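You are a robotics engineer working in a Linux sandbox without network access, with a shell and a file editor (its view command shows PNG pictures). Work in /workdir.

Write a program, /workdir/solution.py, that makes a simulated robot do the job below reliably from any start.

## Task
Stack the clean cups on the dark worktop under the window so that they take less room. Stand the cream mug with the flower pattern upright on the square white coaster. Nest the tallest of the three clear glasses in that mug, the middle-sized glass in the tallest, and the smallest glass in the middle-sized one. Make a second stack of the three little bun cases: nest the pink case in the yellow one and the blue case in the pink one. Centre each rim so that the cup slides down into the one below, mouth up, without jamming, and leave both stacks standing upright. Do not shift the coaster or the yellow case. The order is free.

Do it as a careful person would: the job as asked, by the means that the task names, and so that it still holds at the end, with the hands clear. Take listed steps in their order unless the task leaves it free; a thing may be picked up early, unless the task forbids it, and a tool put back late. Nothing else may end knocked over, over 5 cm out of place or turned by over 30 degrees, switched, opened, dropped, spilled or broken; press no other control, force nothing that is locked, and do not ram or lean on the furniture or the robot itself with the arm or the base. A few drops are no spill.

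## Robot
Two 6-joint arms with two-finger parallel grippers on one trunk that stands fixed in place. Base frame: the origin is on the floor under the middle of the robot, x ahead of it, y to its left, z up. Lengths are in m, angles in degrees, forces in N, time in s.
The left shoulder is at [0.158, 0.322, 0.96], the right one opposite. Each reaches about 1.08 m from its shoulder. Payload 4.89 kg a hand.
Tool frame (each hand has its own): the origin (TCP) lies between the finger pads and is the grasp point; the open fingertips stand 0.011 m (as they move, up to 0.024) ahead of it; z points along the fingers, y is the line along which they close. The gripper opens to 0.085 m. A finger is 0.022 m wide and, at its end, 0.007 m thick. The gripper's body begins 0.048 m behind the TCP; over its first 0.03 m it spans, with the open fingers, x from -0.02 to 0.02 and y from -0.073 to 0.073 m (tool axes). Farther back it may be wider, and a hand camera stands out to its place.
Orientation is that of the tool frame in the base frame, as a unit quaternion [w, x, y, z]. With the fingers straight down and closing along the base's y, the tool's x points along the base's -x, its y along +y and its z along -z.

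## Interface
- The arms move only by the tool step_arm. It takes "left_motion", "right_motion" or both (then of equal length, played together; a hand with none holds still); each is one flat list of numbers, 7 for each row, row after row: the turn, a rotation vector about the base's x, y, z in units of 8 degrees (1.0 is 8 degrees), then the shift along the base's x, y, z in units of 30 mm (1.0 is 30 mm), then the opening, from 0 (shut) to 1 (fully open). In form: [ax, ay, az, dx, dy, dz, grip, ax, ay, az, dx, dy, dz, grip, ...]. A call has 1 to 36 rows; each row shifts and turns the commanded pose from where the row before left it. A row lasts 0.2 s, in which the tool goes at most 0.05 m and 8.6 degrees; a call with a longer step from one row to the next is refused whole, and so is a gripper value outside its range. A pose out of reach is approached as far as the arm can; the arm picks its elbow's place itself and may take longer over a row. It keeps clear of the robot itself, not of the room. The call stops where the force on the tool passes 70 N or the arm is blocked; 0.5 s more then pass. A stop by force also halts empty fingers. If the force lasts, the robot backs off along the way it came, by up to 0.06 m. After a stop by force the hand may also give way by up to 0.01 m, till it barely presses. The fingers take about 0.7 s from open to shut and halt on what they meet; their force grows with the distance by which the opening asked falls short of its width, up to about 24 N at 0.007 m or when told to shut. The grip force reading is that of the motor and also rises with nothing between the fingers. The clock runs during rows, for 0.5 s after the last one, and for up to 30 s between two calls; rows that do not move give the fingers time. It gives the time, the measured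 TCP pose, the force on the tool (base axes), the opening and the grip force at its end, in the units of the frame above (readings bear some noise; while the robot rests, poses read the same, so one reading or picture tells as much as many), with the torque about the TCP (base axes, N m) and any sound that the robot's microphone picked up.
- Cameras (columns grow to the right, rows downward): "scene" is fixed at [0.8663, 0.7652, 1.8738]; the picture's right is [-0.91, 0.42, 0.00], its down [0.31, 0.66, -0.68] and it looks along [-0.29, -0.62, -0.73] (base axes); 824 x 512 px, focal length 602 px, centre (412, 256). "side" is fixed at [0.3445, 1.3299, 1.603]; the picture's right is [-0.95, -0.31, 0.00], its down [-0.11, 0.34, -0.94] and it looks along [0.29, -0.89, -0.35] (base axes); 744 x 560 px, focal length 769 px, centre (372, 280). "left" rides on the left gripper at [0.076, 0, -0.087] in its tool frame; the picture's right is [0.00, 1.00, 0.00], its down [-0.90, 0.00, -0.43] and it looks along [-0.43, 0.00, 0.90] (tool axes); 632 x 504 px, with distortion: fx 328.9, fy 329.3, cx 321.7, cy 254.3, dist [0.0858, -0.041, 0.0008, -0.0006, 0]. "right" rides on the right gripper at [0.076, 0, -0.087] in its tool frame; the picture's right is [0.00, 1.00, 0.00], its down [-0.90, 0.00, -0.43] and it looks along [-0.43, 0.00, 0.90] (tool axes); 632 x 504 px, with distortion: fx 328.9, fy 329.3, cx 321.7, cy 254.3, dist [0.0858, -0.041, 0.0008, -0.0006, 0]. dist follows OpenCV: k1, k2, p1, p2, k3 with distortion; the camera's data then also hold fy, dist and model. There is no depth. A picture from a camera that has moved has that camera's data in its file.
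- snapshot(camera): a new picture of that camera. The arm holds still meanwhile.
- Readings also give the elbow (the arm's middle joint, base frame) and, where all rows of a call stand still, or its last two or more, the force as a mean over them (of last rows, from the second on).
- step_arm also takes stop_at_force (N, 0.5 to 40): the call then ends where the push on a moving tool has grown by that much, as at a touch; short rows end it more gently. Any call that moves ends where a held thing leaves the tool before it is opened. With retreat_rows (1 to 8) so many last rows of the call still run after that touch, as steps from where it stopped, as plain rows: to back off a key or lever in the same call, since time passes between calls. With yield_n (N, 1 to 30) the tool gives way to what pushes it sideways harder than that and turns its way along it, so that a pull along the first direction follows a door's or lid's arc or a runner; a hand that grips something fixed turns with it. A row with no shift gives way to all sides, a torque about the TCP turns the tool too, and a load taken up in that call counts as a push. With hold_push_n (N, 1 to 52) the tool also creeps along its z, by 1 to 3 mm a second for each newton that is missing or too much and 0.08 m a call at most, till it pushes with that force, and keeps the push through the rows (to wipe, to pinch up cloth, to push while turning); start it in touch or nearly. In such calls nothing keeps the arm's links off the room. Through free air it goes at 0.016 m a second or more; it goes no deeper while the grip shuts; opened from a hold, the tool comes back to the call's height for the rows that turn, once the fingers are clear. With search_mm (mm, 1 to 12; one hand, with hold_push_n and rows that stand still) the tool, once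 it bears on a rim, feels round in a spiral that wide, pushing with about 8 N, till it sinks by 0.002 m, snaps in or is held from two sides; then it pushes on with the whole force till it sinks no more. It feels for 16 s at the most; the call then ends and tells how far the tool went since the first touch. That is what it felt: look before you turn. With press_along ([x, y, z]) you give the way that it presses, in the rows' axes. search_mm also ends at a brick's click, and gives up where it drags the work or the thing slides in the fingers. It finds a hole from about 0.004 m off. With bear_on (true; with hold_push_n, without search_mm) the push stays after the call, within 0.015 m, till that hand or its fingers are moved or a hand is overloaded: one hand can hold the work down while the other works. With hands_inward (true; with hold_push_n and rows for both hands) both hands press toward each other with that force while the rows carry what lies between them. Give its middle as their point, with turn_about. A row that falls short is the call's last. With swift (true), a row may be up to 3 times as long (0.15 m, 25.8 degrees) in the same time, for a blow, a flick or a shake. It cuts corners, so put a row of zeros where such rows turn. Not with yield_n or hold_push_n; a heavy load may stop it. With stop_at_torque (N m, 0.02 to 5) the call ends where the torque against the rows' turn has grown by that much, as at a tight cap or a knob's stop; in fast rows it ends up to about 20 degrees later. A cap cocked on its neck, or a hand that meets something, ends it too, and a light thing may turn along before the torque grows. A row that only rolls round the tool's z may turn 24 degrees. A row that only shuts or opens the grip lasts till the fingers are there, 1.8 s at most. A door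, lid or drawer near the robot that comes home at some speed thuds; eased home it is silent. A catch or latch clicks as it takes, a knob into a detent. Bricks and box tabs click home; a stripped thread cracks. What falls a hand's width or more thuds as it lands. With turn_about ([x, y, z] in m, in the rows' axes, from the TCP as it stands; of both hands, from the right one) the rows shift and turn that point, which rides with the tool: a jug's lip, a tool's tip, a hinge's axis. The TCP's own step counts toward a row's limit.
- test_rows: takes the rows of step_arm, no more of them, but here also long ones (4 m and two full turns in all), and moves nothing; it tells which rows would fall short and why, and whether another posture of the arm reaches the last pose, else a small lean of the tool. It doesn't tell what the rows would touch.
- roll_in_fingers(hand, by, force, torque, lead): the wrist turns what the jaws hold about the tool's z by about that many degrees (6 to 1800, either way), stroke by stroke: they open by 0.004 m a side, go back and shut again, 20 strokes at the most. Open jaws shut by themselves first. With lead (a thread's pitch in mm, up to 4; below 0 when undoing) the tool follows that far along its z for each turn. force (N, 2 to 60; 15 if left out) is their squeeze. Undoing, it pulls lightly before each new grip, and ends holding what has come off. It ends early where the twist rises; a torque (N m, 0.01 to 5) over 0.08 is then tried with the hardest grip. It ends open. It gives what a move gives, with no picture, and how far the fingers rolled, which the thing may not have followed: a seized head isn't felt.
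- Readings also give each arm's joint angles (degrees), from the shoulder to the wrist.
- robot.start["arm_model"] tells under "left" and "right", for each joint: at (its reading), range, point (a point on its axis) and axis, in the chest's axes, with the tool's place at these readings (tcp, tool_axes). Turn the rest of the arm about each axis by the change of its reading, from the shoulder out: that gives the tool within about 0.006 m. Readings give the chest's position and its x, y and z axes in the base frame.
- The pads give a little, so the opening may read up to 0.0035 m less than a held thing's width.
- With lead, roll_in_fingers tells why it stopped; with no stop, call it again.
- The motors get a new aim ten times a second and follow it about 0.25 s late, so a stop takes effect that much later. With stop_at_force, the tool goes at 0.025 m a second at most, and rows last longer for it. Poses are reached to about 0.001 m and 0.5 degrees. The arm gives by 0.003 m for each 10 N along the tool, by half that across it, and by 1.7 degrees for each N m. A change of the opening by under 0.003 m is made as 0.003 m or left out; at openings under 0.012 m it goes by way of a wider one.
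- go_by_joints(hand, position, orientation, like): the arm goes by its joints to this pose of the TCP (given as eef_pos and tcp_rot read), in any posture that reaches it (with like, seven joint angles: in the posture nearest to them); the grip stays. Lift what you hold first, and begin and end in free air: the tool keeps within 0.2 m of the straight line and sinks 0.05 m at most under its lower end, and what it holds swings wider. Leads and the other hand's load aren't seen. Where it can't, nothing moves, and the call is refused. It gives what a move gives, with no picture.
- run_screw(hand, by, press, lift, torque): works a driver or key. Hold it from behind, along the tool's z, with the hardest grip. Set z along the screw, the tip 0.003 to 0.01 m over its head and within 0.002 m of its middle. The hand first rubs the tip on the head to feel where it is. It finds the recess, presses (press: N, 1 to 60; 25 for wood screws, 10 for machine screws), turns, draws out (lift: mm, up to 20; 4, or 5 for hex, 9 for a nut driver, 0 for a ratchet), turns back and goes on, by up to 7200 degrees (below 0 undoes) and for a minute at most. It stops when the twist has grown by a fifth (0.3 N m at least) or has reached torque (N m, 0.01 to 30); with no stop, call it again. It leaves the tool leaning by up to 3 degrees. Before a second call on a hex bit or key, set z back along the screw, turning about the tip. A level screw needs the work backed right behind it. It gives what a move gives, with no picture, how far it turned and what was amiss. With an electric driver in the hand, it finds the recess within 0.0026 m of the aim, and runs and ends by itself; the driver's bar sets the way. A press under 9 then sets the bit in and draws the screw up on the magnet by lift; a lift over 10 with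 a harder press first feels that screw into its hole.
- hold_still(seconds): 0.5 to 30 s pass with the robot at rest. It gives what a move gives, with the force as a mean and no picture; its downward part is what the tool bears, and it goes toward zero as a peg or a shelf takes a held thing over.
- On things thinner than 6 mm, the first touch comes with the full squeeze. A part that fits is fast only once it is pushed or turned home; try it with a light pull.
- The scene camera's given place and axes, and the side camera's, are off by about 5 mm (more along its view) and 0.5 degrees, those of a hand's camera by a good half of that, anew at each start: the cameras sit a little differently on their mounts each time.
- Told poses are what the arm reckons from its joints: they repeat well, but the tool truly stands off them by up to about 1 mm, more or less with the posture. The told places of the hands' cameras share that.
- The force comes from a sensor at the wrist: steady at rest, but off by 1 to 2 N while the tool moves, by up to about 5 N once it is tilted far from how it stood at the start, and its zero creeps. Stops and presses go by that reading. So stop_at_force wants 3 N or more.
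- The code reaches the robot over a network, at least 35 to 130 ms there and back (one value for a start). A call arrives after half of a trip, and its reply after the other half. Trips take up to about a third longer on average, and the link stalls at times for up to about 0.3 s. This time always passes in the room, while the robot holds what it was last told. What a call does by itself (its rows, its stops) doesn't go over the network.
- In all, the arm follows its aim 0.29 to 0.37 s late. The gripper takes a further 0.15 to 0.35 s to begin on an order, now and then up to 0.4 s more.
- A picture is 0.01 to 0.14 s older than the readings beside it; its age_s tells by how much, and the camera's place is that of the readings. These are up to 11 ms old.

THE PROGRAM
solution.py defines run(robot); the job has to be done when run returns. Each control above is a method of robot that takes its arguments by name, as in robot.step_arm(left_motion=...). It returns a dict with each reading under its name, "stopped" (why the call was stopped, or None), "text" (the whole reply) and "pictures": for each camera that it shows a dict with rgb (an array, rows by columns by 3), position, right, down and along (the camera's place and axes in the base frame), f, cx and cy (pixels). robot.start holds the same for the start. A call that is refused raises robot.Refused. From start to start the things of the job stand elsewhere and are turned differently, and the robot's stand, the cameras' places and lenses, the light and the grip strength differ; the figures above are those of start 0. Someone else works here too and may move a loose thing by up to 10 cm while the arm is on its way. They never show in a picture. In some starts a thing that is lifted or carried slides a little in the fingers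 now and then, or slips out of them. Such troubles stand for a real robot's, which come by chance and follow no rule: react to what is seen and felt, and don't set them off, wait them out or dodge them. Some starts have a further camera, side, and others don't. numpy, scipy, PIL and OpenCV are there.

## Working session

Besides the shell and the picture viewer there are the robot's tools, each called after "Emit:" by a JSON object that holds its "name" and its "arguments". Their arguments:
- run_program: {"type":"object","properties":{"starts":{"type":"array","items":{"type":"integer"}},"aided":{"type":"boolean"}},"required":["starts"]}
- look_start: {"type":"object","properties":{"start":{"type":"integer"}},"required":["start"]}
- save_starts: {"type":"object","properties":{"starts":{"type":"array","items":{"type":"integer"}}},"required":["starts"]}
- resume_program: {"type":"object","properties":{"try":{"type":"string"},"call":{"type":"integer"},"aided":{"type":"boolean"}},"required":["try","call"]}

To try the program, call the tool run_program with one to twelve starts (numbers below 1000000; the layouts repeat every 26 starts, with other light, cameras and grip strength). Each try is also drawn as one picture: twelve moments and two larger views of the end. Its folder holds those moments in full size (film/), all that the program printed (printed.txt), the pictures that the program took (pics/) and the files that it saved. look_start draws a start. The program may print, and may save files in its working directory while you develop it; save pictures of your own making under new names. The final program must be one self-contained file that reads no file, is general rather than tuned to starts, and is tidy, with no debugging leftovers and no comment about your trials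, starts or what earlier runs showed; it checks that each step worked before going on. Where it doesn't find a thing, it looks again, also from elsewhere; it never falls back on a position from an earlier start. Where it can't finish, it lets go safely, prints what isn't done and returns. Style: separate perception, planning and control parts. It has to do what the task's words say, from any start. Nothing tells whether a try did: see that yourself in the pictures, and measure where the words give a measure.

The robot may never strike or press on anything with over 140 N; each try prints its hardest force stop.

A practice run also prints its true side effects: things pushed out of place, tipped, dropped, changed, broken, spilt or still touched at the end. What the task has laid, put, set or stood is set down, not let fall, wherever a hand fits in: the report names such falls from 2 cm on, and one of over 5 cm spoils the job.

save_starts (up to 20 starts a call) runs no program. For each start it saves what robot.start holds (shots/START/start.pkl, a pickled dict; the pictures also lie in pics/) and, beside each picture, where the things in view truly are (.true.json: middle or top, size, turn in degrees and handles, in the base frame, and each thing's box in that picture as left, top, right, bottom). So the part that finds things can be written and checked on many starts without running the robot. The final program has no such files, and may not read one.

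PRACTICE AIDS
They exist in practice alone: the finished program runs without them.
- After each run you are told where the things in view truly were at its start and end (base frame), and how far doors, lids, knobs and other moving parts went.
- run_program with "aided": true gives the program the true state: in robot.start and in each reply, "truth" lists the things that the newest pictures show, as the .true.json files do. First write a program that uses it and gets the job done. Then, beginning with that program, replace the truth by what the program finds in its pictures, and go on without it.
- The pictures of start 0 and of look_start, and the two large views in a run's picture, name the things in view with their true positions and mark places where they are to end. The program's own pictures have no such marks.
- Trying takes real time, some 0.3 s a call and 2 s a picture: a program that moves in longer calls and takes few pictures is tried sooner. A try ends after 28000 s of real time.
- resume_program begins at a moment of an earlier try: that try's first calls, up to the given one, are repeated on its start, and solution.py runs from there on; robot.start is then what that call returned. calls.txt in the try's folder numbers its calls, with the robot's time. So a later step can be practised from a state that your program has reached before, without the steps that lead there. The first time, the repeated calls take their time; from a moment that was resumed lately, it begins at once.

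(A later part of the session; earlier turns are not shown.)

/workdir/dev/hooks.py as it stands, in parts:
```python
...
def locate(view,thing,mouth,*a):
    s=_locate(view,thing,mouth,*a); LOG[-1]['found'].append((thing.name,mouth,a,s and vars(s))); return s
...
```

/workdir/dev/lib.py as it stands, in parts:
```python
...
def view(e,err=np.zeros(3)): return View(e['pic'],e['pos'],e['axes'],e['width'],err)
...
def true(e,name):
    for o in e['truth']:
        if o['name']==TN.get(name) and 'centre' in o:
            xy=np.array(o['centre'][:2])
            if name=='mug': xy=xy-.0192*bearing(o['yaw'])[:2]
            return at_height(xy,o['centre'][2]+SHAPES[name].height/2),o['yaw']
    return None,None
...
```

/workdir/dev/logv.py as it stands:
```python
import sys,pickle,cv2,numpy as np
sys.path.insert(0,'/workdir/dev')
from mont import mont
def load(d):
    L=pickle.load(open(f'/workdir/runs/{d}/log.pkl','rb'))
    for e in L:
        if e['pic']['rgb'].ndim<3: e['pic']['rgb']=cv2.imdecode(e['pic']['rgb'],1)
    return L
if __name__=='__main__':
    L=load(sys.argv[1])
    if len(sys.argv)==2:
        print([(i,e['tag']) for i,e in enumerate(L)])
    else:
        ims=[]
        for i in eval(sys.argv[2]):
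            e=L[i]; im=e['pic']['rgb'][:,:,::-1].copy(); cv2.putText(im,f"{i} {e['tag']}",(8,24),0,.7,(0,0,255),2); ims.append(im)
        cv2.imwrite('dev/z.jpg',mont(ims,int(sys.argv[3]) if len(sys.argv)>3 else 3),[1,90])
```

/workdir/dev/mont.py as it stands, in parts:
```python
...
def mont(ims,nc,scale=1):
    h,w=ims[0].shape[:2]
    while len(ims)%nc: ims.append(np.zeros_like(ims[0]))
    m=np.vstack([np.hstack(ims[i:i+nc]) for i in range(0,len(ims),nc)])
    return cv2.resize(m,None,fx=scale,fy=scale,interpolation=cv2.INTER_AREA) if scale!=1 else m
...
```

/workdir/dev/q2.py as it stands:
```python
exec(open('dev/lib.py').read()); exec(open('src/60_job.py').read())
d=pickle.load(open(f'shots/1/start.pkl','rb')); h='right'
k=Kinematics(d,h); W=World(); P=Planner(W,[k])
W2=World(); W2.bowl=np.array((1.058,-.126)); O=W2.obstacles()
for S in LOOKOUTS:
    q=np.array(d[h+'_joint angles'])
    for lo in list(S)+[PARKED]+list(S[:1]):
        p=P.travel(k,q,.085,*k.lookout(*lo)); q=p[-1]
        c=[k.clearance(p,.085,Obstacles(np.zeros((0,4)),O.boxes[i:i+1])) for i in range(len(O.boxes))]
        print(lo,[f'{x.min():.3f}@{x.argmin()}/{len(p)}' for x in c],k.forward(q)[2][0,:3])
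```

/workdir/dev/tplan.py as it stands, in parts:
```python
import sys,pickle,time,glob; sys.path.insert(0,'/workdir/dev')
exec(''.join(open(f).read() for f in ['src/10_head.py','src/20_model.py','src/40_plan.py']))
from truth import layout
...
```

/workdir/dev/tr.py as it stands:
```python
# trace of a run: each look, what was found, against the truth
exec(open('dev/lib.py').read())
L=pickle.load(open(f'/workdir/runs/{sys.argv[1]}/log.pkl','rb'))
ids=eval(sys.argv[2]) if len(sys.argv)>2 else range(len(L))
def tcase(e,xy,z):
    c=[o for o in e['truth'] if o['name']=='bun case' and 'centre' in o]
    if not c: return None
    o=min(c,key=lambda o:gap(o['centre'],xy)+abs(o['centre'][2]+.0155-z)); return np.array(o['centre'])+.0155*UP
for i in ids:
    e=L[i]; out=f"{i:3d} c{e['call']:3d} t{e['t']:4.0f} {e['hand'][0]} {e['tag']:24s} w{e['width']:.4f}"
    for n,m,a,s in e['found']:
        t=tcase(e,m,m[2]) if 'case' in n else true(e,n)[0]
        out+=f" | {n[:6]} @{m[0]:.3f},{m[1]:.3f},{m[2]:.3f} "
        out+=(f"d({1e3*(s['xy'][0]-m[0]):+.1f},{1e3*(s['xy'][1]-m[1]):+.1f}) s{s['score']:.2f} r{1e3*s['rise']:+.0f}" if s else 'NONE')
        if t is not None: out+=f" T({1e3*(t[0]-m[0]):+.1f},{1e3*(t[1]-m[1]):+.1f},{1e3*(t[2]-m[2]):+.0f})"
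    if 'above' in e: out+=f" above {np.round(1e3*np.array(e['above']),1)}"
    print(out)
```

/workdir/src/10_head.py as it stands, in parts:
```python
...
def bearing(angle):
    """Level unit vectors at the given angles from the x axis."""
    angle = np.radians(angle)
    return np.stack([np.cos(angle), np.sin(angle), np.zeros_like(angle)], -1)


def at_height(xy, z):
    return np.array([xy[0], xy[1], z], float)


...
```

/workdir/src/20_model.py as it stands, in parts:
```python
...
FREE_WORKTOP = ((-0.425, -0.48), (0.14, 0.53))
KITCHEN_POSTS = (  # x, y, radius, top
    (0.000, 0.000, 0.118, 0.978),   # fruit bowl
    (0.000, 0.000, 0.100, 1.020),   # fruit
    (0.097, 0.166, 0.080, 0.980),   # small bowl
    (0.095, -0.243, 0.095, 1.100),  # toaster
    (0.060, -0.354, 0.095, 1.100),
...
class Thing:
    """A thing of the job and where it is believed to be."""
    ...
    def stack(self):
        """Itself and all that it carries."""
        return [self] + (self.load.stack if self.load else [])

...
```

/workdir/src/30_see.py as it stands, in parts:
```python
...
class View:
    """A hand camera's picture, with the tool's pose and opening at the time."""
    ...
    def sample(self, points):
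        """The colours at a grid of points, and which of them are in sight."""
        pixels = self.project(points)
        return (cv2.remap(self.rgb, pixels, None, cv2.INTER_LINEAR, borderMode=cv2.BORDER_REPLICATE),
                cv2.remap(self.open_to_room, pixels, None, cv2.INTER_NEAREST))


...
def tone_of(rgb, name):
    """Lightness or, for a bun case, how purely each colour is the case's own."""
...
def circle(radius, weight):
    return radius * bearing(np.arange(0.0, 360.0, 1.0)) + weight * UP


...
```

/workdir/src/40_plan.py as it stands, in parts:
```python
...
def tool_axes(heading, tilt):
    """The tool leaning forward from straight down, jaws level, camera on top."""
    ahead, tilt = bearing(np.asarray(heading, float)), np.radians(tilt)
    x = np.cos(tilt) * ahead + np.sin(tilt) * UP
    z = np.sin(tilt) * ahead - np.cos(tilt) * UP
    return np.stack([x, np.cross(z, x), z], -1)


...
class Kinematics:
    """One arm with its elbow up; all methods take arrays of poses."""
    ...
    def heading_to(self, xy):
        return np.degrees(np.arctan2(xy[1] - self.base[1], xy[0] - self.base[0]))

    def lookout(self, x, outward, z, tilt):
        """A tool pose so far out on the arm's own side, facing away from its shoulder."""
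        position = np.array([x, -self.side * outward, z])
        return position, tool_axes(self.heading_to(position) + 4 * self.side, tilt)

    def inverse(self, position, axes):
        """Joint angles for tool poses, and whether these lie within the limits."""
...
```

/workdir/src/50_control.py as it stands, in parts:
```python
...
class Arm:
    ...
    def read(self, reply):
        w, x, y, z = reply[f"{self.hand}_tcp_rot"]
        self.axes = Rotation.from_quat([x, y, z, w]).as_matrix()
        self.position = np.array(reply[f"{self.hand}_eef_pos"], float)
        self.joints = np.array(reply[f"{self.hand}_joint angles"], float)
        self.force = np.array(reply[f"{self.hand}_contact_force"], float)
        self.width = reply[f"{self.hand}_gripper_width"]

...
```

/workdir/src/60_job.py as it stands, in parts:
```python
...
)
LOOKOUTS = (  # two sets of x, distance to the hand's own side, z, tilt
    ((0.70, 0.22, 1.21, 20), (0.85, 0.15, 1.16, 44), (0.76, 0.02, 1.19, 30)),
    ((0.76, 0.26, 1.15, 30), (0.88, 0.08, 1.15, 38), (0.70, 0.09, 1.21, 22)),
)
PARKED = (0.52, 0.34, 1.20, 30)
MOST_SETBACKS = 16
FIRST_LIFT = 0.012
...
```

View /workdir/dev/z.jpg

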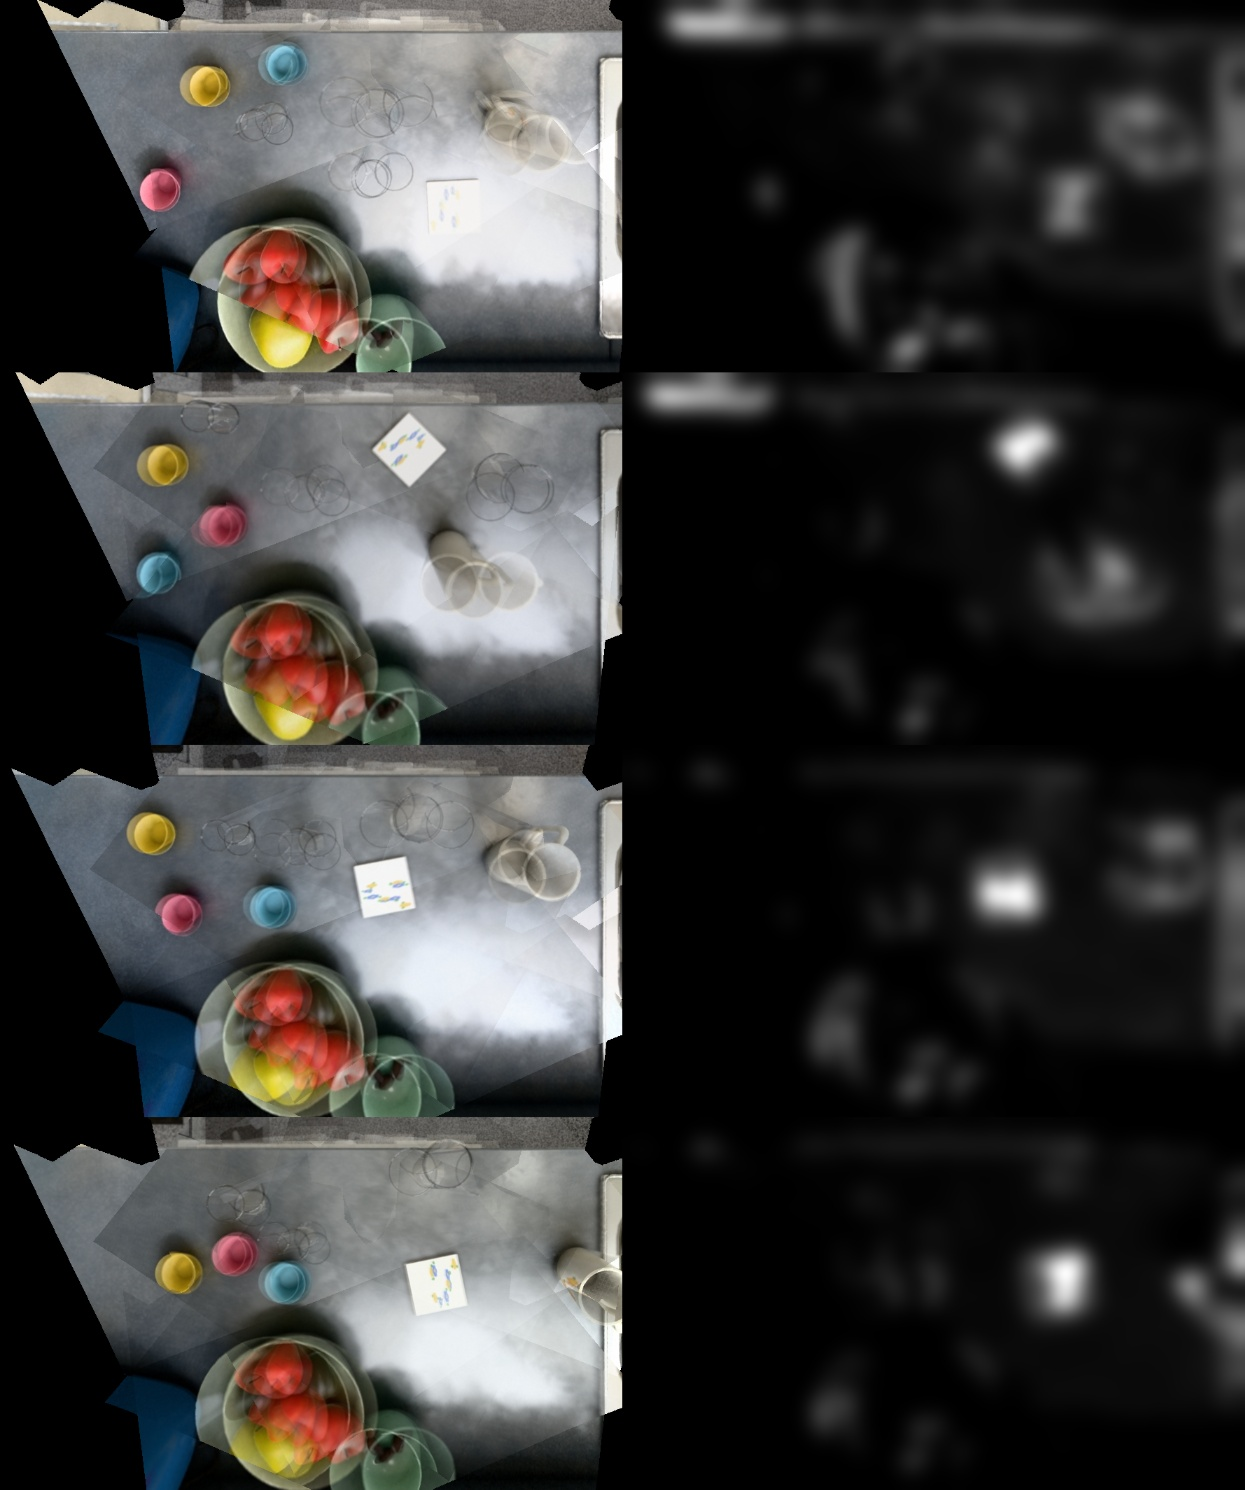

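```bash
cd /workdir && python - <<'E'
s=open('src/40_plan.py').read()
s=s.replace('''    def lookout(self, x, outward, z, tilt):
        """A tool pose so far out on the arm's own side, facing away from its shoulder."""
        position = np.array([x, -self.side * outward, z])
        return position, tool_axes(self.heading_to(position) + 4 * self.side, tilt)
''','''    def lookout(self, x, outward, z, tilt, inward):
        """A tool pose so far out on the arm's own side, and turned so far toward the other."""
        return np.array([x, -self.side * outward, z]), tool_axes(self.side * inward, tilt)
''')
open('src/40_plan.py','w').write(s)
s=open('src/60_job.py').read()
a=s.index('LOOKOUTS = ('); b=s.index('MOST_SETBACKS')
s=s[:a]+'''LOOKOUTS = (  # two sets of x, distance to the hand's own side, z, tilt, inward heading
    ((0.70, 0.24, 1.20, 24, 4), (0.84, 0.17, 1.16, 44, 0), (0.74, 0.02, 1.19, 30, 26)),
    ((0.76, 0.29, 1.15, 32, -4), (0.87, 0.08, 1.15, 38, 14), (0.68, 0.10, 1.20, 22, 16)),
)
PARKED = (0.52, 0.34, 1.20, 30, 12)
'''+s[b:]
open('src/60_job.py','w').write(s)
E
cat > dev/cov.py <<'E'
exec(open('dev/lib.py').read()); exec(open('src/60_job.py').read())
d=pickle.load(open(f'shots/1/start.pkl','rb'))
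ims=[]
for S in LOOKOUTS:
  for level,rad in((.941,.034),(1.01,.04)):
    g=np.stack(np.meshgrid(np.arange(.6,1.3,.002),np.arange(-.7,.55,.002),indexing='ij'),-1); pts=np.dstack([g,np.full(g.shape[:2],level)]).astype(np.float32)
    cnt=0
    for h in('left','right'):
        k=Kinematics(d,h); pic=dict(d['pictures'][h]); R0=Rotation.from_quat(np.roll(d[h+'_tcp_rot'],-1)).as_matrix(); p0=np.array(d[h+'_eef_pos'])
        for lo in S:
            p,R=k.lookout(*lo); P=dict(pic); P['position']=p+R@R0.T@(np.array(pic['position'])-p0)
            for a in('right','down','along'): P[a]=R@R0.T@np.array(pic[a])
            seen=View(P,p,R,.085,np.zeros(3)).sample(pts)[1]
            n=int(rad/.002); ker=np.zeros((2*n+3,2*n+3),np.float32); cv2.circle(ker,(n+1,n+1),n,1); cnt=cnt+cv2.filter2D(seen.astype(np.float32),-1,ker/ker.sum())
    im=cv2.applyColorMap(np.clip(cnt*60,0,255).astype(np.uint8),cv2.COLORMAP_JET); im[cnt<.8]=0
    for b in((1.058,-.126),(1.158,-.176)):
        lo,hi=(np.array(FREE_WORKTOP)+b-[.6,-.7])/.002
        cv2.rectangle(im,(int(lo[1]),int(lo[0])),(int(hi[1]),int(hi[0])),(255,255,255))
        for x,y,r,_ in KITCHEN_POSTS: cv2.circle(im,(int((y+b[1]+.7)/.002),int((x+b[0]-.6)/.002)),int(r/.002),(255,255,255))
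    ims.append(im)
cv2.imwrite('dev/z.jpg',mont(ims,2))
E
python dev/cov.py; python dev/q2.py | cut -c1-120
```

```text
Traceback (most recent call last):
  File "/workdir/dev/q2.py", line 8, in <module>
    p=P.travel(k,q,.085,*k.lookout(*lo)); q=p[-1]
                                            ~^^^^
TypeError: 'NoneType' object is not subscriptable
```

View /workdir/dev/z.jpg

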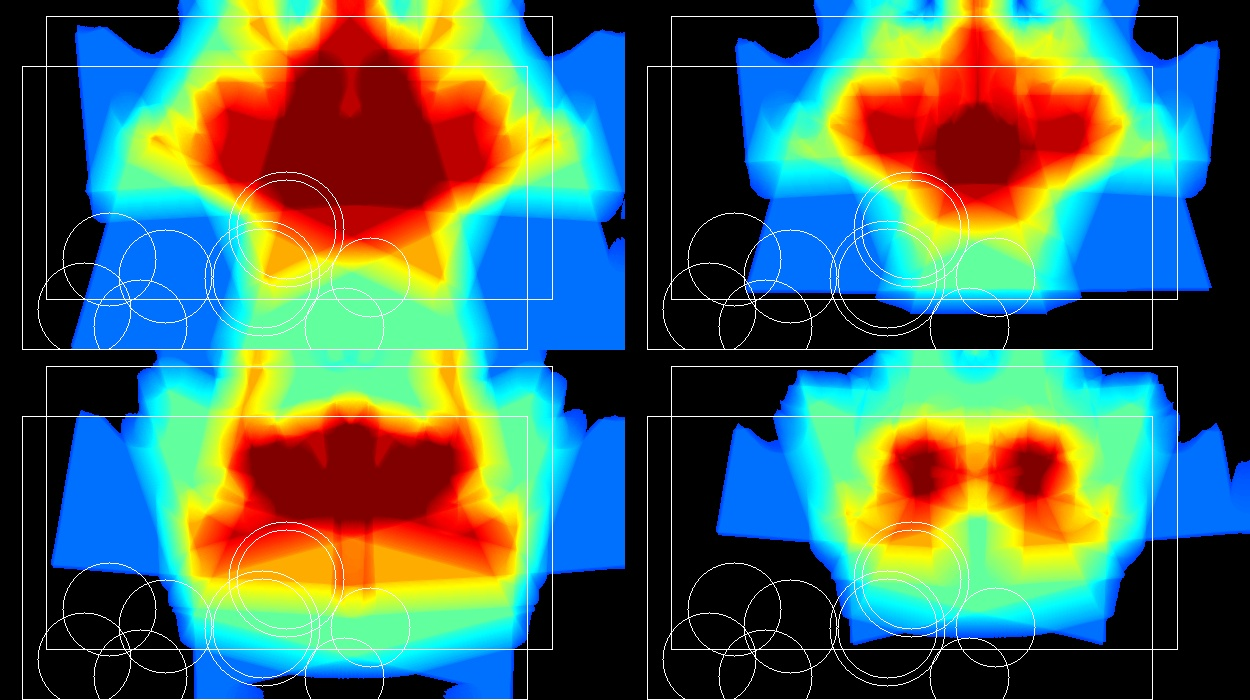

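```bash
cd /workdir && python - <<'E'
exec(open('dev/lib.py').read())
d=pickle.load(open(f'shots/1/start.pkl','rb')); k=Kinematics(d,'right'); print(k.limits.T)
for lo in [(0.70, 0.24, 1.20, 24, 4),(0.64, 0.26, 1.19, 26, 4),(0.64, 0.26, 1.19, 26, 14),(0.64, 0.26, 1.19, 26, 20), (0.84, 0.17, 1.16, 44, 0),(0.84, 0.17, 1.16, 44, 10), (0.74, 0.02, 1.19, 30, 26),(0.76, 0.29, 1.15, 32, -4), (0.87, 0.08, 1.15, 38, 14), (0.68, 0.10, 1.20, 22, 16),(0.52, 0.34, 1.20, 30, 12)]:
    q,ok=k.inverse(*k.lookout(*lo)); print(lo,q.round(0),ok)
E
```

```text
[[-169.  -94.    0.   14.  -65. -169. -174.]
 [ 169.  111.    0.  163.  272.  169.  174.]]
(0.7, 0.24, 1.2, 24, 4) [   4.    9.    0.   80.  114.   90. -180.] False
(0.64, 0.26, 1.19, 26, 4) [  2.  -0.   0.  93. 119.  89. 178.] False
(0.64, 0.26, 1.19, 26, 14) [  0.  -1.   0.  94. 118.  84. 167.] True
(0.64, 0.26, 1.19, 26, 20) [ -1.  -1.  -0.  93. 117.  81. 161.] True
(0.84, 0.17, 1.16, 44, 0) [  11.   27.    0.   74.  145.   97. -172.] True
(0.84, 0.17, 1.16, 44, 10) [  8.  26.   0.  76. 146.  89. 179.] False
(0.74, 0.02, 1.19, 30, 26) [ 20.  24.   0.  65. 119.  87. 175.] False
(0.76, 0.29, 1.15, 32, -4) [   1.   14.    0.   86.  132.   92. -176.] False
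(0.87, 0.08, 1.15, 38, 14) [  14.   36.    0.   58.  132.   90. -180.] False
(0.68, 0.1, 1.2, 22, 16) [  16.   15.    0.   73.  110.   90. -180.] False
(0.52, 0.34, 1.2, 30, 12) [-14. -22.  -0. 111. 116.  78. 157.] True
```

```bash
cd /workdir && python - <<'E'
s=open('src/60_job.py').read()
a=s.index('LOOKOUTS = ('); b=s.index('MOST_SETBACKS')
s=s[:a]+'''LOOKOUTS = (  # two sets of x, distance to the hand's own side, z, tilt, inward heading
    ((0.65, 0.28, 1.19, 26, 10), (0.83, 0.20, 1.16, 44, 15), (0.75, 0.03, 1.19, 30, 29)),
    ((0.73, 0.29, 1.16, 34, -10), (0.86, 0.13, 1.15, 42, 1), (0.68, 0.06, 1.20, 24, 8)),
)
PARKED = (0.52, 0.34, 1.20, 30, 12)
'''+s[b:]
open('src/60_job.py','w').write(s)
E
python dev/cov.py; python dev/q2.py | cut -c1-120
```

```text
(0.65, 0.28, 1.19, 26, 10) ['0.265@24/25', '0.285@24/25', '0.127@24/25', '0.139@24/25', '0.120@24/25'] [ 0.4516 -0.4451 
(0.83, 0.2, 1.16, 44, 15) ['0.234@8/9', '0.224@8/9', '0.059@8/9', '0.074@8/9', '0.079@8/9'] [ 0.6056 -0.3972  1.2653]
(0.75, 0.03, 1.19, 30, 29) ['0.234@0/8', '0.224@0/8', '0.059@0/8', '0.074@0/8', '0.078@1/8'] [ 0.6077 -0.2573  1.3503]
(0.52, 0.34, 1.2, 30, 12) ['0.265@0/18', '0.292@16/18', '0.130@5/18', '0.152@13/18', '0.133@11/18'] [ 0.2803 -0.4891  1.
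(0.65, 0.28, 1.19, 26, 10) ['0.265@6/7', '0.276@4/7', '0.120@5/7', '0.134@5/7', '0.120@6/7'] [ 0.4516 -0.4451  1.3644]
(0.73, 0.29, 1.16, 34, -10) ['0.234@24/25', '0.265@24/25', '0.112@24/25', '0.134@24/25', '0.118@20/25'] [ 0.5187 -0.4184
(0.86, 0.13, 1.15, 42, 1) ['0.224@7/8', '0.265@2/8', '0.085@3/8', '0.106@3/8', '0.090@4/8'] [ 0.6591 -0.295   1.2638]
(0.68, 0.06, 1.2, 24, 8) ['0.224@0/8', '0.298@0/8', '0.137@0/8', '0.145@0/8', '0.115@0/8'] [ 0.5509 -0.2458  1.3813]
(0.52, 0.34, 1.2, 30, 12) ['0.272@6/49', '0.293@48/49', '0.143@42/49', '0.162@42/49', '0.152@40/49'] [ 0.2803 -0.4891  1
(0.73, 0.29, 1.16, 34, -10) ['0.229@40/47', '0.245@35/47', '0.073@37/47', '0.083@37/47', '0.061@39/47'] [ 0.5187 -0.4184
```

View /workdir/dev/z.jpg

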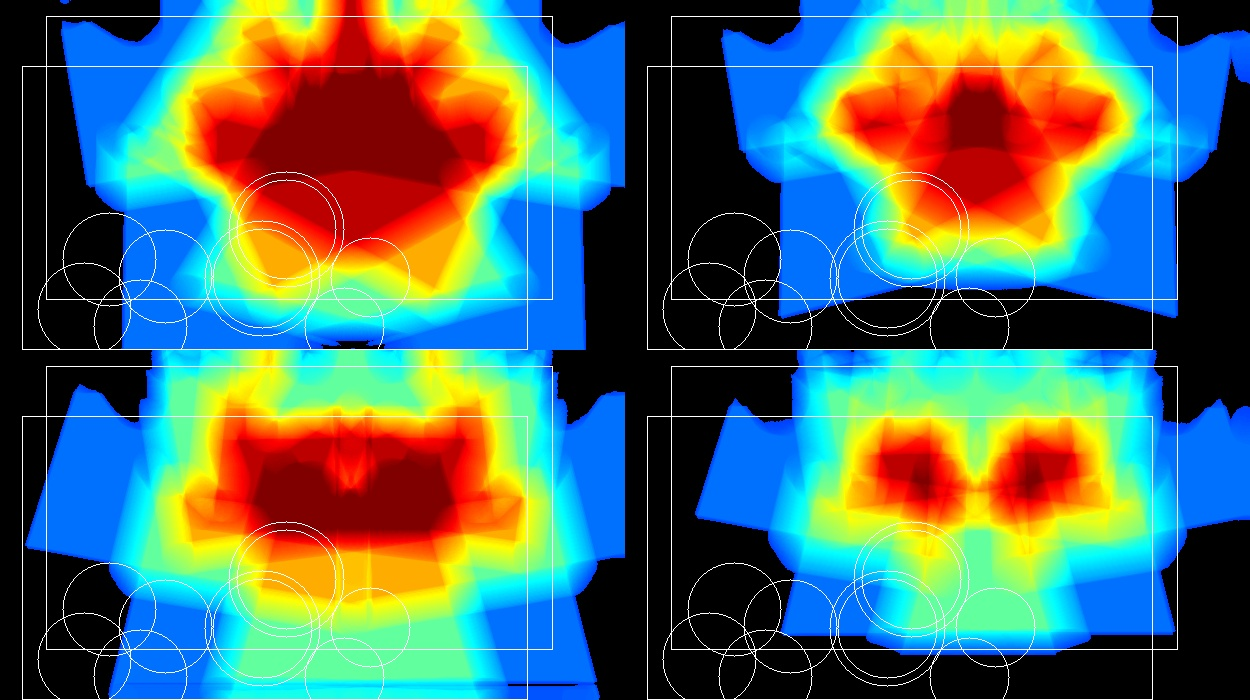

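```bash
cd /workdir && python - <<'E'
exec(open('dev/lib.py').read())
L=pickle.load(open('runs/006_start20/log.pkl','rb'))
for i in range(5,22):
    e=L[i]; print(i,e['tag'],e['t'],e['pos'].round(3),true(e,'tall glass')[0])
L=pickle.load(open('runs/006_start0/log.pkl','rb'))
for i in range(27,52):
    e=L[i]; print(i,e['tag'],e['t'],e['pos'].round(3),[(o['centre'],o.get('tilt')) for o in e['truth'] if o['name']=='bun case' and 'centre' in o],[o['top'][:2] for o in e['truth'] if o['name']=='bun case' and 'top' in o][:1])
E
```

```text
5 survey: 25.2 [ 0.76 -0.02  1.19] [ 0.858 -0.022  1.01 ]
6 transfer:small glass 32.7 [ 0.952 -0.035  1.058] [ 0.858 -0.022  1.01 ]
7 reach_for:small glass 35.1 [ 0.878 -0.209  1.035] [ 0.858 -0.022  1.01 ]
8 reach_for:small glass 37.3 [ 0.879 -0.21   1.009] [ 0.858 -0.022  1.01 ]
9 reach_for:small glass 39.1 [ 0.879 -0.209  0.99 ] [ 0.858 -0.022  1.01 ]
10 lift:small glass 42.9 [ 0.879 -0.209  1.002] [ 0.858 -0.022  1.01 ]
11 deliver:small glass 47.0 [ 0.952 -0.035  1.082] [ 0.858 -0.022  1.01 ]
12 arrived:small glass 78.4 [ 0.954 -0.034  1.061] [ 0.858 -0.022  1.01 ]
13 transfer:middle glass 80.3 [ 0.854 -0.024  1.078] [ 0.858 -0.022  1.01 ]
14 reach_for:middle glass 82.2 [ 0.953 -0.034  1.051] [0.872 0.033 1.01 ]
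15 reach_for:middle glass 84.2 [ 0.955 -0.033  1.026] [0.872 0.033 1.01 ]
16 reach_for:middle glass 86.1 [ 0.956 -0.032  1.005] [0.872 0.033 1.01 ]
17 lift:middle glass 89.7 [ 0.955 -0.033  1.018] [0.872 0.033 1.01 ]
18 deliver:middle glass 93.2 [ 0.855 -0.024  1.119] [0.872 0.033 1.01 ]
19 let_go_safely:middle glass 100.7 [ 0.855 -0.024  1.029] [0.873 0.035 1.011]
20 survey: 119.3 [ 0.76 -0.26  1.15] [0.873 0.035 1.01 ]
21 survey: 121.9 [ 0.88 -0.08  1.15] [0.873 0.035 1.01 ]
27 transfer:pink case 129.9 [ 0.784 -0.372  1.012] [([0.926, -0.324, 0.926], 0), ([0.916, -0.164, 0.926], 0), ([0.79, -0.37, 0.926], 0)] [[0.79, -0.37]]
28 reach_for:pink case 132.2 [ 0.92  -0.328  0.999] [([0.926, -0.324, 0.926], 0), ([0.916, -0.164, 0.926], 0), ([0.79, -0.37, 0.926], 0)] [[0.79, -0.37]]
29 reach_for:pink case 134.2 [ 0.919 -0.327  0.974] [([0.926, -0.324, 0.926], 0), ([0.916, -0.164, 0.926], 0), ([0.79, -0.37, 0.926], 0)] [[0.79, -0.37]]
30 reach_for:pink case 136.1 [ 0.92  -0.326  0.954] [([0.926, -0.324, 0.926], 0), ([0.916, -0.164, 0.926], 0), ([0.79, -0.37, 0.926], 0)] [[0.79, -0.37]]
31 lift:pink case 139.7 [ 0.919 -0.326  0.966] [([0.926, -0.325, 0.937], 0), ([0.916, -0.164, 0.926], 0), ([0.79, -0.37, 0.926], 0)] [[0.79, -0.37]]
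32 deliver:pink case 142.7 [ 0.782 -0.373  0.998] [([0.789, -0.372, 0.97], 1), ([0.916, -0.164, 0.926], 0), ([0.79, -0.37, 0.926], 0)] [[0.79, -0.37]]
33 arrived:pink case 151.2 [ 0.782 -0.371  1.012] [([0.789, -0.37, 0.939], 1), ([0.916, -0.164, 0.926], 0), ([0.789, -0.37, 0.926], 0)] [[0.789, -0.37]]
34 transfer:blue case 153.1 [ 0.783 -0.371  1.024] [([0.789, -0.37, 0.939], 1), ([0.916, -0.164, 0.926], 0), ([0.789, -0.37, 0.926], 0)] [[0.789, -0.37]]
35 reach_for:blue case 155.9 [ 0.91  -0.169  0.998] [([0.789, -0.37, 0.939], 1), ([0.916, -0.164, 0.926], 0)] [[0.789, -0.37]]
36 reach_for:blue case 158.0 [ 0.909 -0.168  0.974] [([0.789, -0.37, 0.939], 1), ([0.94, -0.118, 0.926], 0)] [[0.789, -0.37]]
37 survey: 162.4 [ 0.76 -0.26  1.15] [([0.789, -0.37, 0.939], 1), ([0.94, -0.118, 0.926], 0), ([0.789, -0.37, 0.926], 0)] [[0.789, -0.37]]
38 survey: 165.0 [ 0.88  -0.079  1.15 ] [([0.789, -0.37, 0.939], 1), ([0.94, -0.118, 0.926], 0)] [[0.789, -0.37]]
39 survey: 167.3 [ 0.7  -0.09  1.21] [([0.789, -0.37, 0.939], 1), ([0.94, -0.118, 0.926], 0), ([0.789, -0.37, 0.926], 0)] [[0.789, -0.37]]
40 survey: 173.8 [0.761 0.26  1.15 ] [([0.789, -0.37, 0.939], 1), ([0.94, -0.118, 0.926], 0), ([0.789, -0.37, 0.926], 0)] [[0.789, -0.37]]
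41 survey: 176.4 [0.879 0.08  1.15 ] [([0.789, -0.37, 0.939], 1), ([0.94, -0.118, 0.926], 0)] [[0.789, -0.37]]
42 survey: 178.8 [0.7  0.09 1.21] [([0.789, -0.37, 0.939], 1), ([0.94, -0.118, 0.926], 0), ([0.789, -0.37, 0.926], 0)] [[0.789, -0.37]]
43 transfer:blue case 188.2 [ 0.783 -0.371  1.024] [([0.789, -0.37, 0.939], 1), ([0.94, -0.118, 0.926], 0), ([0.789, -0.37, 0.926], 0)] [[0.789, -0.37]]
44 reach_for:blue case 191.5 [ 0.936 -0.124  0.999] [([0.789, -0.37, 0.939], 1), ([0.94, -0.118, 0.926], 0)] [[0.789, -0.37]]
45 reach_for:blue case 193.5 [ 0.935 -0.121  0.974] [([0.789, -0.37, 0.939], 1), ([0.94, -0.118, 0.926], 0)] [[0.789, -0.37]]
46 reach_for:blue case 195.4 [ 0.934 -0.121  0.954] [([0.789, -0.37, 0.939], 1), ([0.94, -0.118, 0.926], 0)] [[0.789, -0.37]]
47 lift:blue case 199.1 [ 0.934 -0.121  0.966] [([0.789, -0.37, 0.939], 1), ([0.941, -0.119, 0.937], 0)] [[0.789, -0.37]]
48 deliver:blue case 203.8 [ 0.779 -0.372  1.01 ] [([0.789, -0.37, 0.939], 1), ([0.787, -0.372, 0.981], 1), ([0.789, -0.37, 0.926], 0)] [[0.789, -0.37]]
49 arrived:blue case 212.4 [ 0.778 -0.373  1.026] [([0.786, -0.371, 0.938], 1), ([0.786, -0.371, 0.951], 2), ([0.786, -0.371, 0.926], 0)] [[0.786, -0.371]]
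50 transfer:mug 221.0 [0.888 0.028 1.055] [([0.786, -0.371, 0.938], 1), ([0.786, -0.371, 0.951], 2)] [[0.786, -0.371]]
51 reach_for:mug 224.4 [0.841 0.252 1.05 ] [([0.786, -0.371, 0.938], 1), ([0.786, -0.371, 0.951], 2), ([0.786, -0.371, 0.926], 0)] [[0.786, -0.371]]
```

```bash
cd /workdir && for s in 0 2 4 15 20; do python dev/tr.py 006_start$s | grep -E "(transfer|deliver|arrived):(pink|blue)" | cut -c14-150; echo; done
```

```text
0 r transfer:pink case       w0.0853 | yellow @0.790,-0.372,0.941 d(-0.3,+0.7) s0.85 r+2 T(-0.4,+1.9,+0)
3 r deliver:pink case        w0.0528 | pink c @0.790,-0.371,0.985 d(-0.1,-1.8) s0.43 r+1 T(-1.2,-0.7,+0) above [0.4]
1 r arrived:pink case        w0.0819 | pink c @0.790,-0.371,0.954 d(-0.8,+0.1) s0.82 r+2 T(-1.1,+1.2,+0)
3 r transfer:blue case       w0.0853 | pink c @0.790,-0.371,0.954 d(-0.6,-0.1) s0.82 r+2 T(-1.1,+1.2,+0)
8 r transfer:blue case       w0.0848 | pink c @0.790,-0.372,0.954 d(-0.5,+0.6) s0.82 r+2 T(-0.9,+1.7,+0)
4 r deliver:blue case        w0.0525 | blue c @0.789,-0.370,0.997 d(+0.6,+0.0) s0.35 r+9 T(-2.2,-1.6,-1) above [1.2]
2 r arrived:blue case        w0.0827 | blue c @0.789,-0.371,0.967 d(-2.4,-0.9) s0.68 r+2 T(-3.4,+0.1,-1)

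6 r transfer:pink case       w0.0848 | yellow @0.760,-0.279,0.941 d(+0.3,+1.7) s0.84 r+2 T(+0.4,+1.8,+0)
9 r deliver:pink case        w0.0524 | pink c @0.761,-0.278,0.986 d(-0.1,+0.3) s0.75 r+0 T(+0.4,-0.1,-0) above [0.1]
7 r arrived:pink case        w0.0820 | pink c @0.760,-0.277,0.954 d(-0.5,-0.3) s0.84 r+2 T(-0.9,-0.9,-1)
9 r transfer:blue case       w0.0852 | pink c @0.760,-0.277,0.954 d(-0.7,-0.4) s0.81 r+2 T(-0.9,-0.9,-1)
5 r deliver:blue case        w0.0512 | blue c @0.759,-0.277,0.998 d(-0.2,-0.5) s0.44 r+1 T(-0.4,-1.3,+1) above [-1.5]
3 r arrived:blue case        w0.0820 | blue c @0.759,-0.277,0.967 d(-1.2,-0.1) s0.83 r+2 T(-1.3,-0.5,-1)

4 r transfer:pink case       w0.0851 | yellow @0.840,-0.348,0.941 d(+0.1,+0.3) s0.72 r+5 T(+0.2,+0.5,+0)
8 r deliver:pink case        w0.0529 | pink c @0.841,-0.346,0.985 d(+0.3,+0.4) s0.50 r+4 T(+0.2,+0.3,-1) above [0.]
7 r arrived:pink case        w0.0821 | pink c @0.840,-0.347,0.954 d(-0.4,-0.2) s0.79 r+5 T(-1.0,+0.2,-1)
9 r transfer:blue case       w0.0851 | pink c @0.840,-0.347,0.954 d(-0.7,-0.3) s0.74 r+5 T(-1.0,+0.2,-1)
4 r deliver:blue case        w0.0529 | blue c @0.840,-0.348,0.998 d(-0.5,+1.1) s0.45 r+2 T(-0.6,+0.5,-1) above [-1.6]
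3 r arrived:blue case        w0.0825 | blue c @0.839,-0.347,0.967 d(-0.9,-0.9) s0.75 r+3 T(-0.3,-0.6,-1)

0 r transfer:pink case       w0.0847 | yellow @0.733,-0.262,0.941 d(+0.1,-1.1) s0.84 r+2 T(-0.3,-0.4,+0)
3 r deliver:pink case        w0.0525 | pink c @0.733,-0.263,0.985 d(-0.1,+0.4) s0.47 r+0 T(-0.2,+0.6,-1) above [-0.7]
2 r arrived:pink case        w0.0824 | pink c @0.733,-0.263,0.954 d(-0.1,-0.0) s0.79 r+3 T(-0.4,-0.4,-1)
4 r transfer:blue case       w0.0853 | pink c @0.733,-0.263,0.954 d(-0.1,+0.0) s0.78 r+4 T(-0.4,-0.4,-1)
9 r deliver:blue case        w0.0528 | blue c @0.734,-0.263,0.998 d(+0.5,+0.1) s0.48 r+0 T(+0.1,+0.7,-0) above [-0.4]
8 r arrived:blue case        w0.0824 | blue c @0.733,-0.263,0.967 d(-0.2,+1.1) s0.75 r+3 T(-1.3,+0.6,-1)

7 r transfer:pink case       w0.0851 | yellow @0.829,-0.321,0.941 d(+1.2,-1.2) s0.83 r+2 T(+1.0,-0.6,+0)
1 r deliver:pink case        w0.0528 | pink c @0.831,-0.323,0.985 d(-0.4,+0.2) s0.71 r+1 T(-0.9,+0.6,-0) above [-0.2]
0 r arrived:pink case        w0.0821 | pink c @0.830,-0.323,0.954 d(-0.4,+0.2) s0.77 r+2 T(-1.3,+0.6,-1)
2 r transfer:blue case       w0.0851 | pink c @0.830,-0.323,0.954 d(-0.5,-0.0) s0.77 r+4 T(-1.3,+0.6,-1)
5 r deliver:blue case        w0.0524 | blue c @0.830,-0.324,0.998 d(+2.6,+1.1) s0.36 r+6 T(+0.0,-0.5,-4) above [3.2]
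4 r arrived:blue case        w0.0825 | blue c @0.830,-0.323,0.967 d(-3.4,-1.6) s0.75 r+2 T(-3.7,-1.4,-1)
```

```bash
cd /workdir && cat > dev/q5.py <<'E'
exec(open('dev/lib.py').read())
ims=[[],[],[]]
for r in ['006_start0','006_start2','006_start8','006_start15','006_start20']:
    L=load(r)
    for row,tag,k in((0,'transfer:small glass',0),(1,'arrived:small glass',0),(2,'reach_for:middle glass',1)):
        e=[e for e in L if e['tag']==tag][k]; v=view(e,e['err']); m=true(e,'middle glass')[0]
        g=np.stack(np.meshgrid(np.arange(-.036,.036,.0002),np.arange(-.036,.036,.0002),indexing='ij'),-1)+m[:2]
        rgb,_=v.sample(np.dstack([g,np.full(g.shape[:2],m[2])]).astype(np.float32)); ims[row].append(rgb[...,::-1].astype(np.uint8))
cv2.imwrite('dev/z.jpg',mont(sum(ims,[]),5))
E
python dev/q5.py
```

```text
(no output)
```

View /workdir/dev/z.jpg

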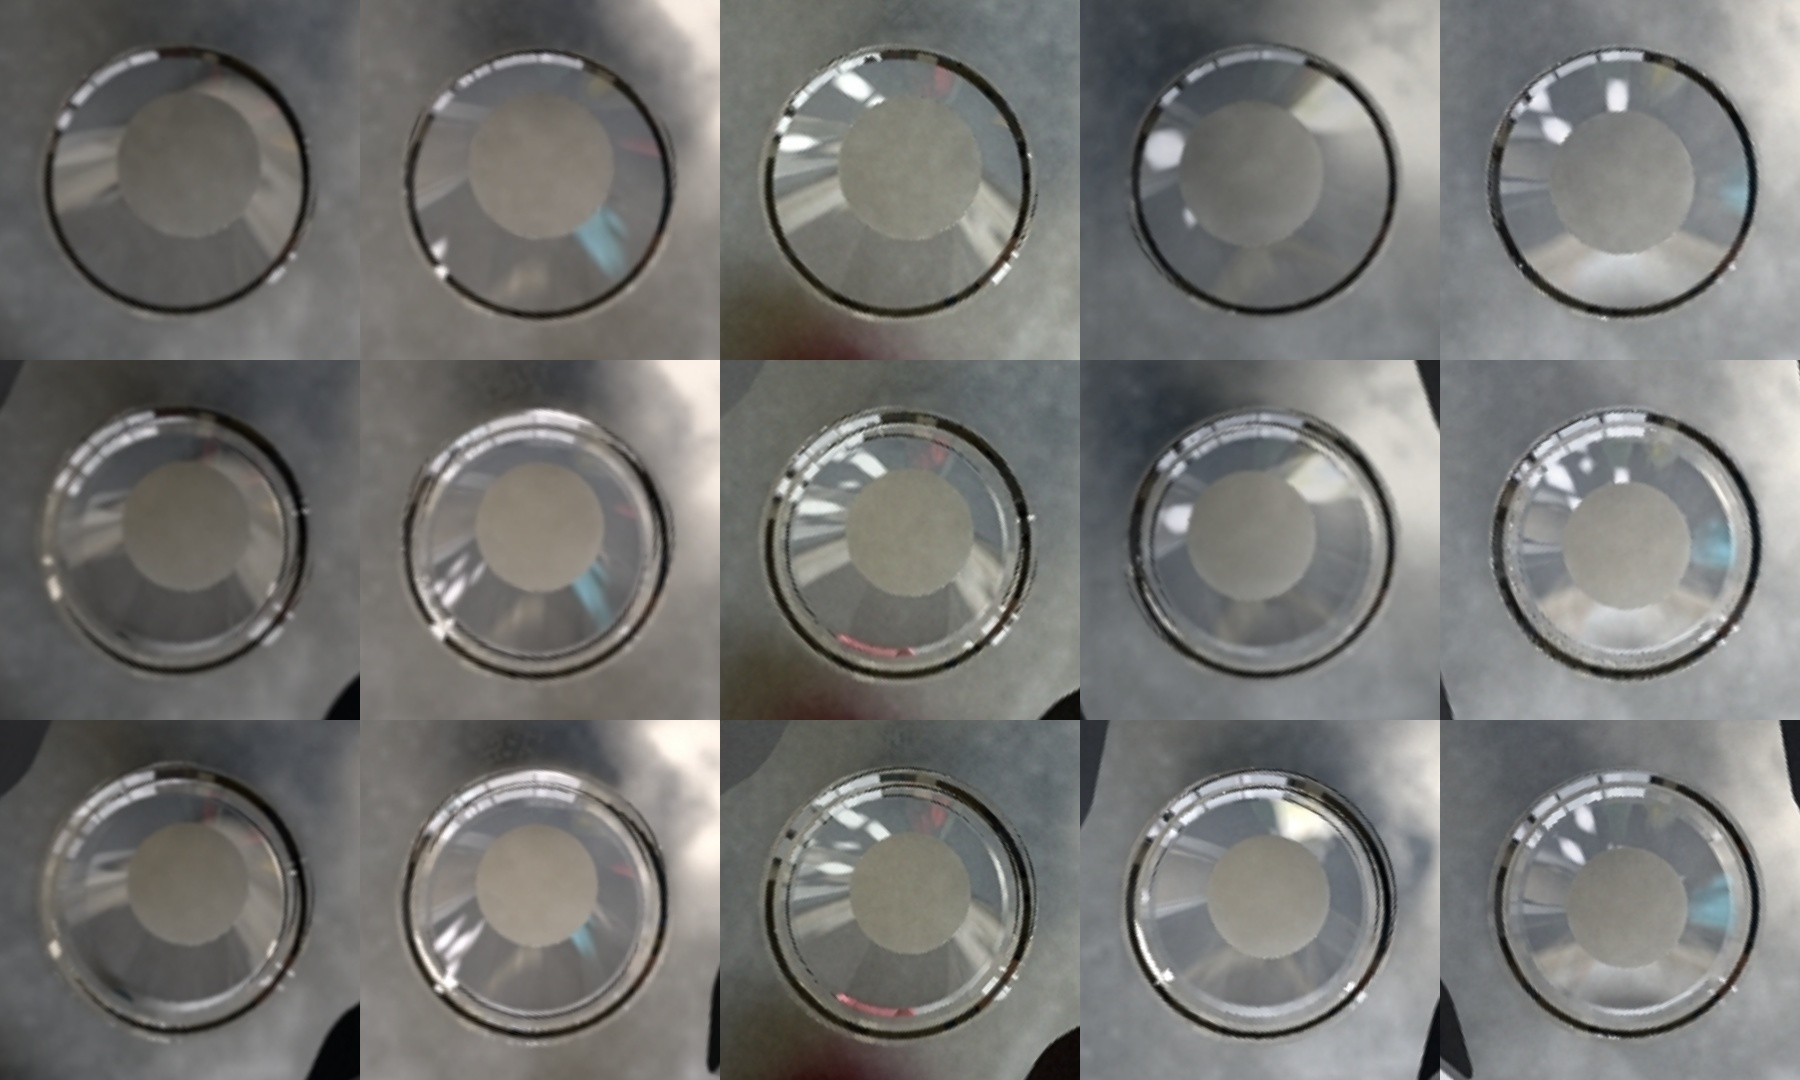

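```bash
cd /workdir && cat > dev/q6.py <<'E'
exec(open('dev/lib.py').read())
def lines(v,m,r0=.0190,r1=.0228):
    radii=np.arange(r0,r1,.0004); pts=(m+radii[:,None,None]*bearing(np.arange(0,360,2.))).astype(np.float32)
    rgb,seen=v.sample(pts); tone=cv2.blur(tone_of(rgb,'x'),(5,1))
    return np.median(np.abs(tone[2:]-tone[:-2]).max(0)), np.median(np.ptp(tone,axis=0))
for r in sys.argv[1:]:
    L=load(r.split('/')[-1]); out=[]
    for e in L:
        if e['tag'] in('transfer:small glass','arrived:small glass') or e['tag']=='reach_for:middle glass' and e['width']>.08:
            v=view(e,e['err']); m=true(e,'middle glass')[0]; s=locate(v,Thing('middle glass'),m)
            out.append(f"{e['tag'][:3]} %.3f %.3f"%lines(v,at_height(s.xy,m[2])))
    print(r,out)
E
python dev/q6.py runs/006*
```

```text
runs/006_start0 ['tra 0.013 0.028', 'arr 0.218 0.340', 'rea 0.226 0.334']
runs/006_start15 ['tra 0.015 0.033', 'arr 0.179 0.270', 'rea 0.196 0.256']
runs/006_start2 ['tra 0.014 0.032', 'arr 0.217 0.311', 'rea 0.222 0.313']
runs/006_start20 ['tra 0.015 0.034', 'arr 0.169 0.196', 'rea 0.174 0.236', 'rea 0.422 0.499']
runs/006_start4 ['rea 0.020 0.042']
runs/006_start8 ['tra 0.019 0.038', 'arr 0.244 0.288', 'rea 0.270 0.310']
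```

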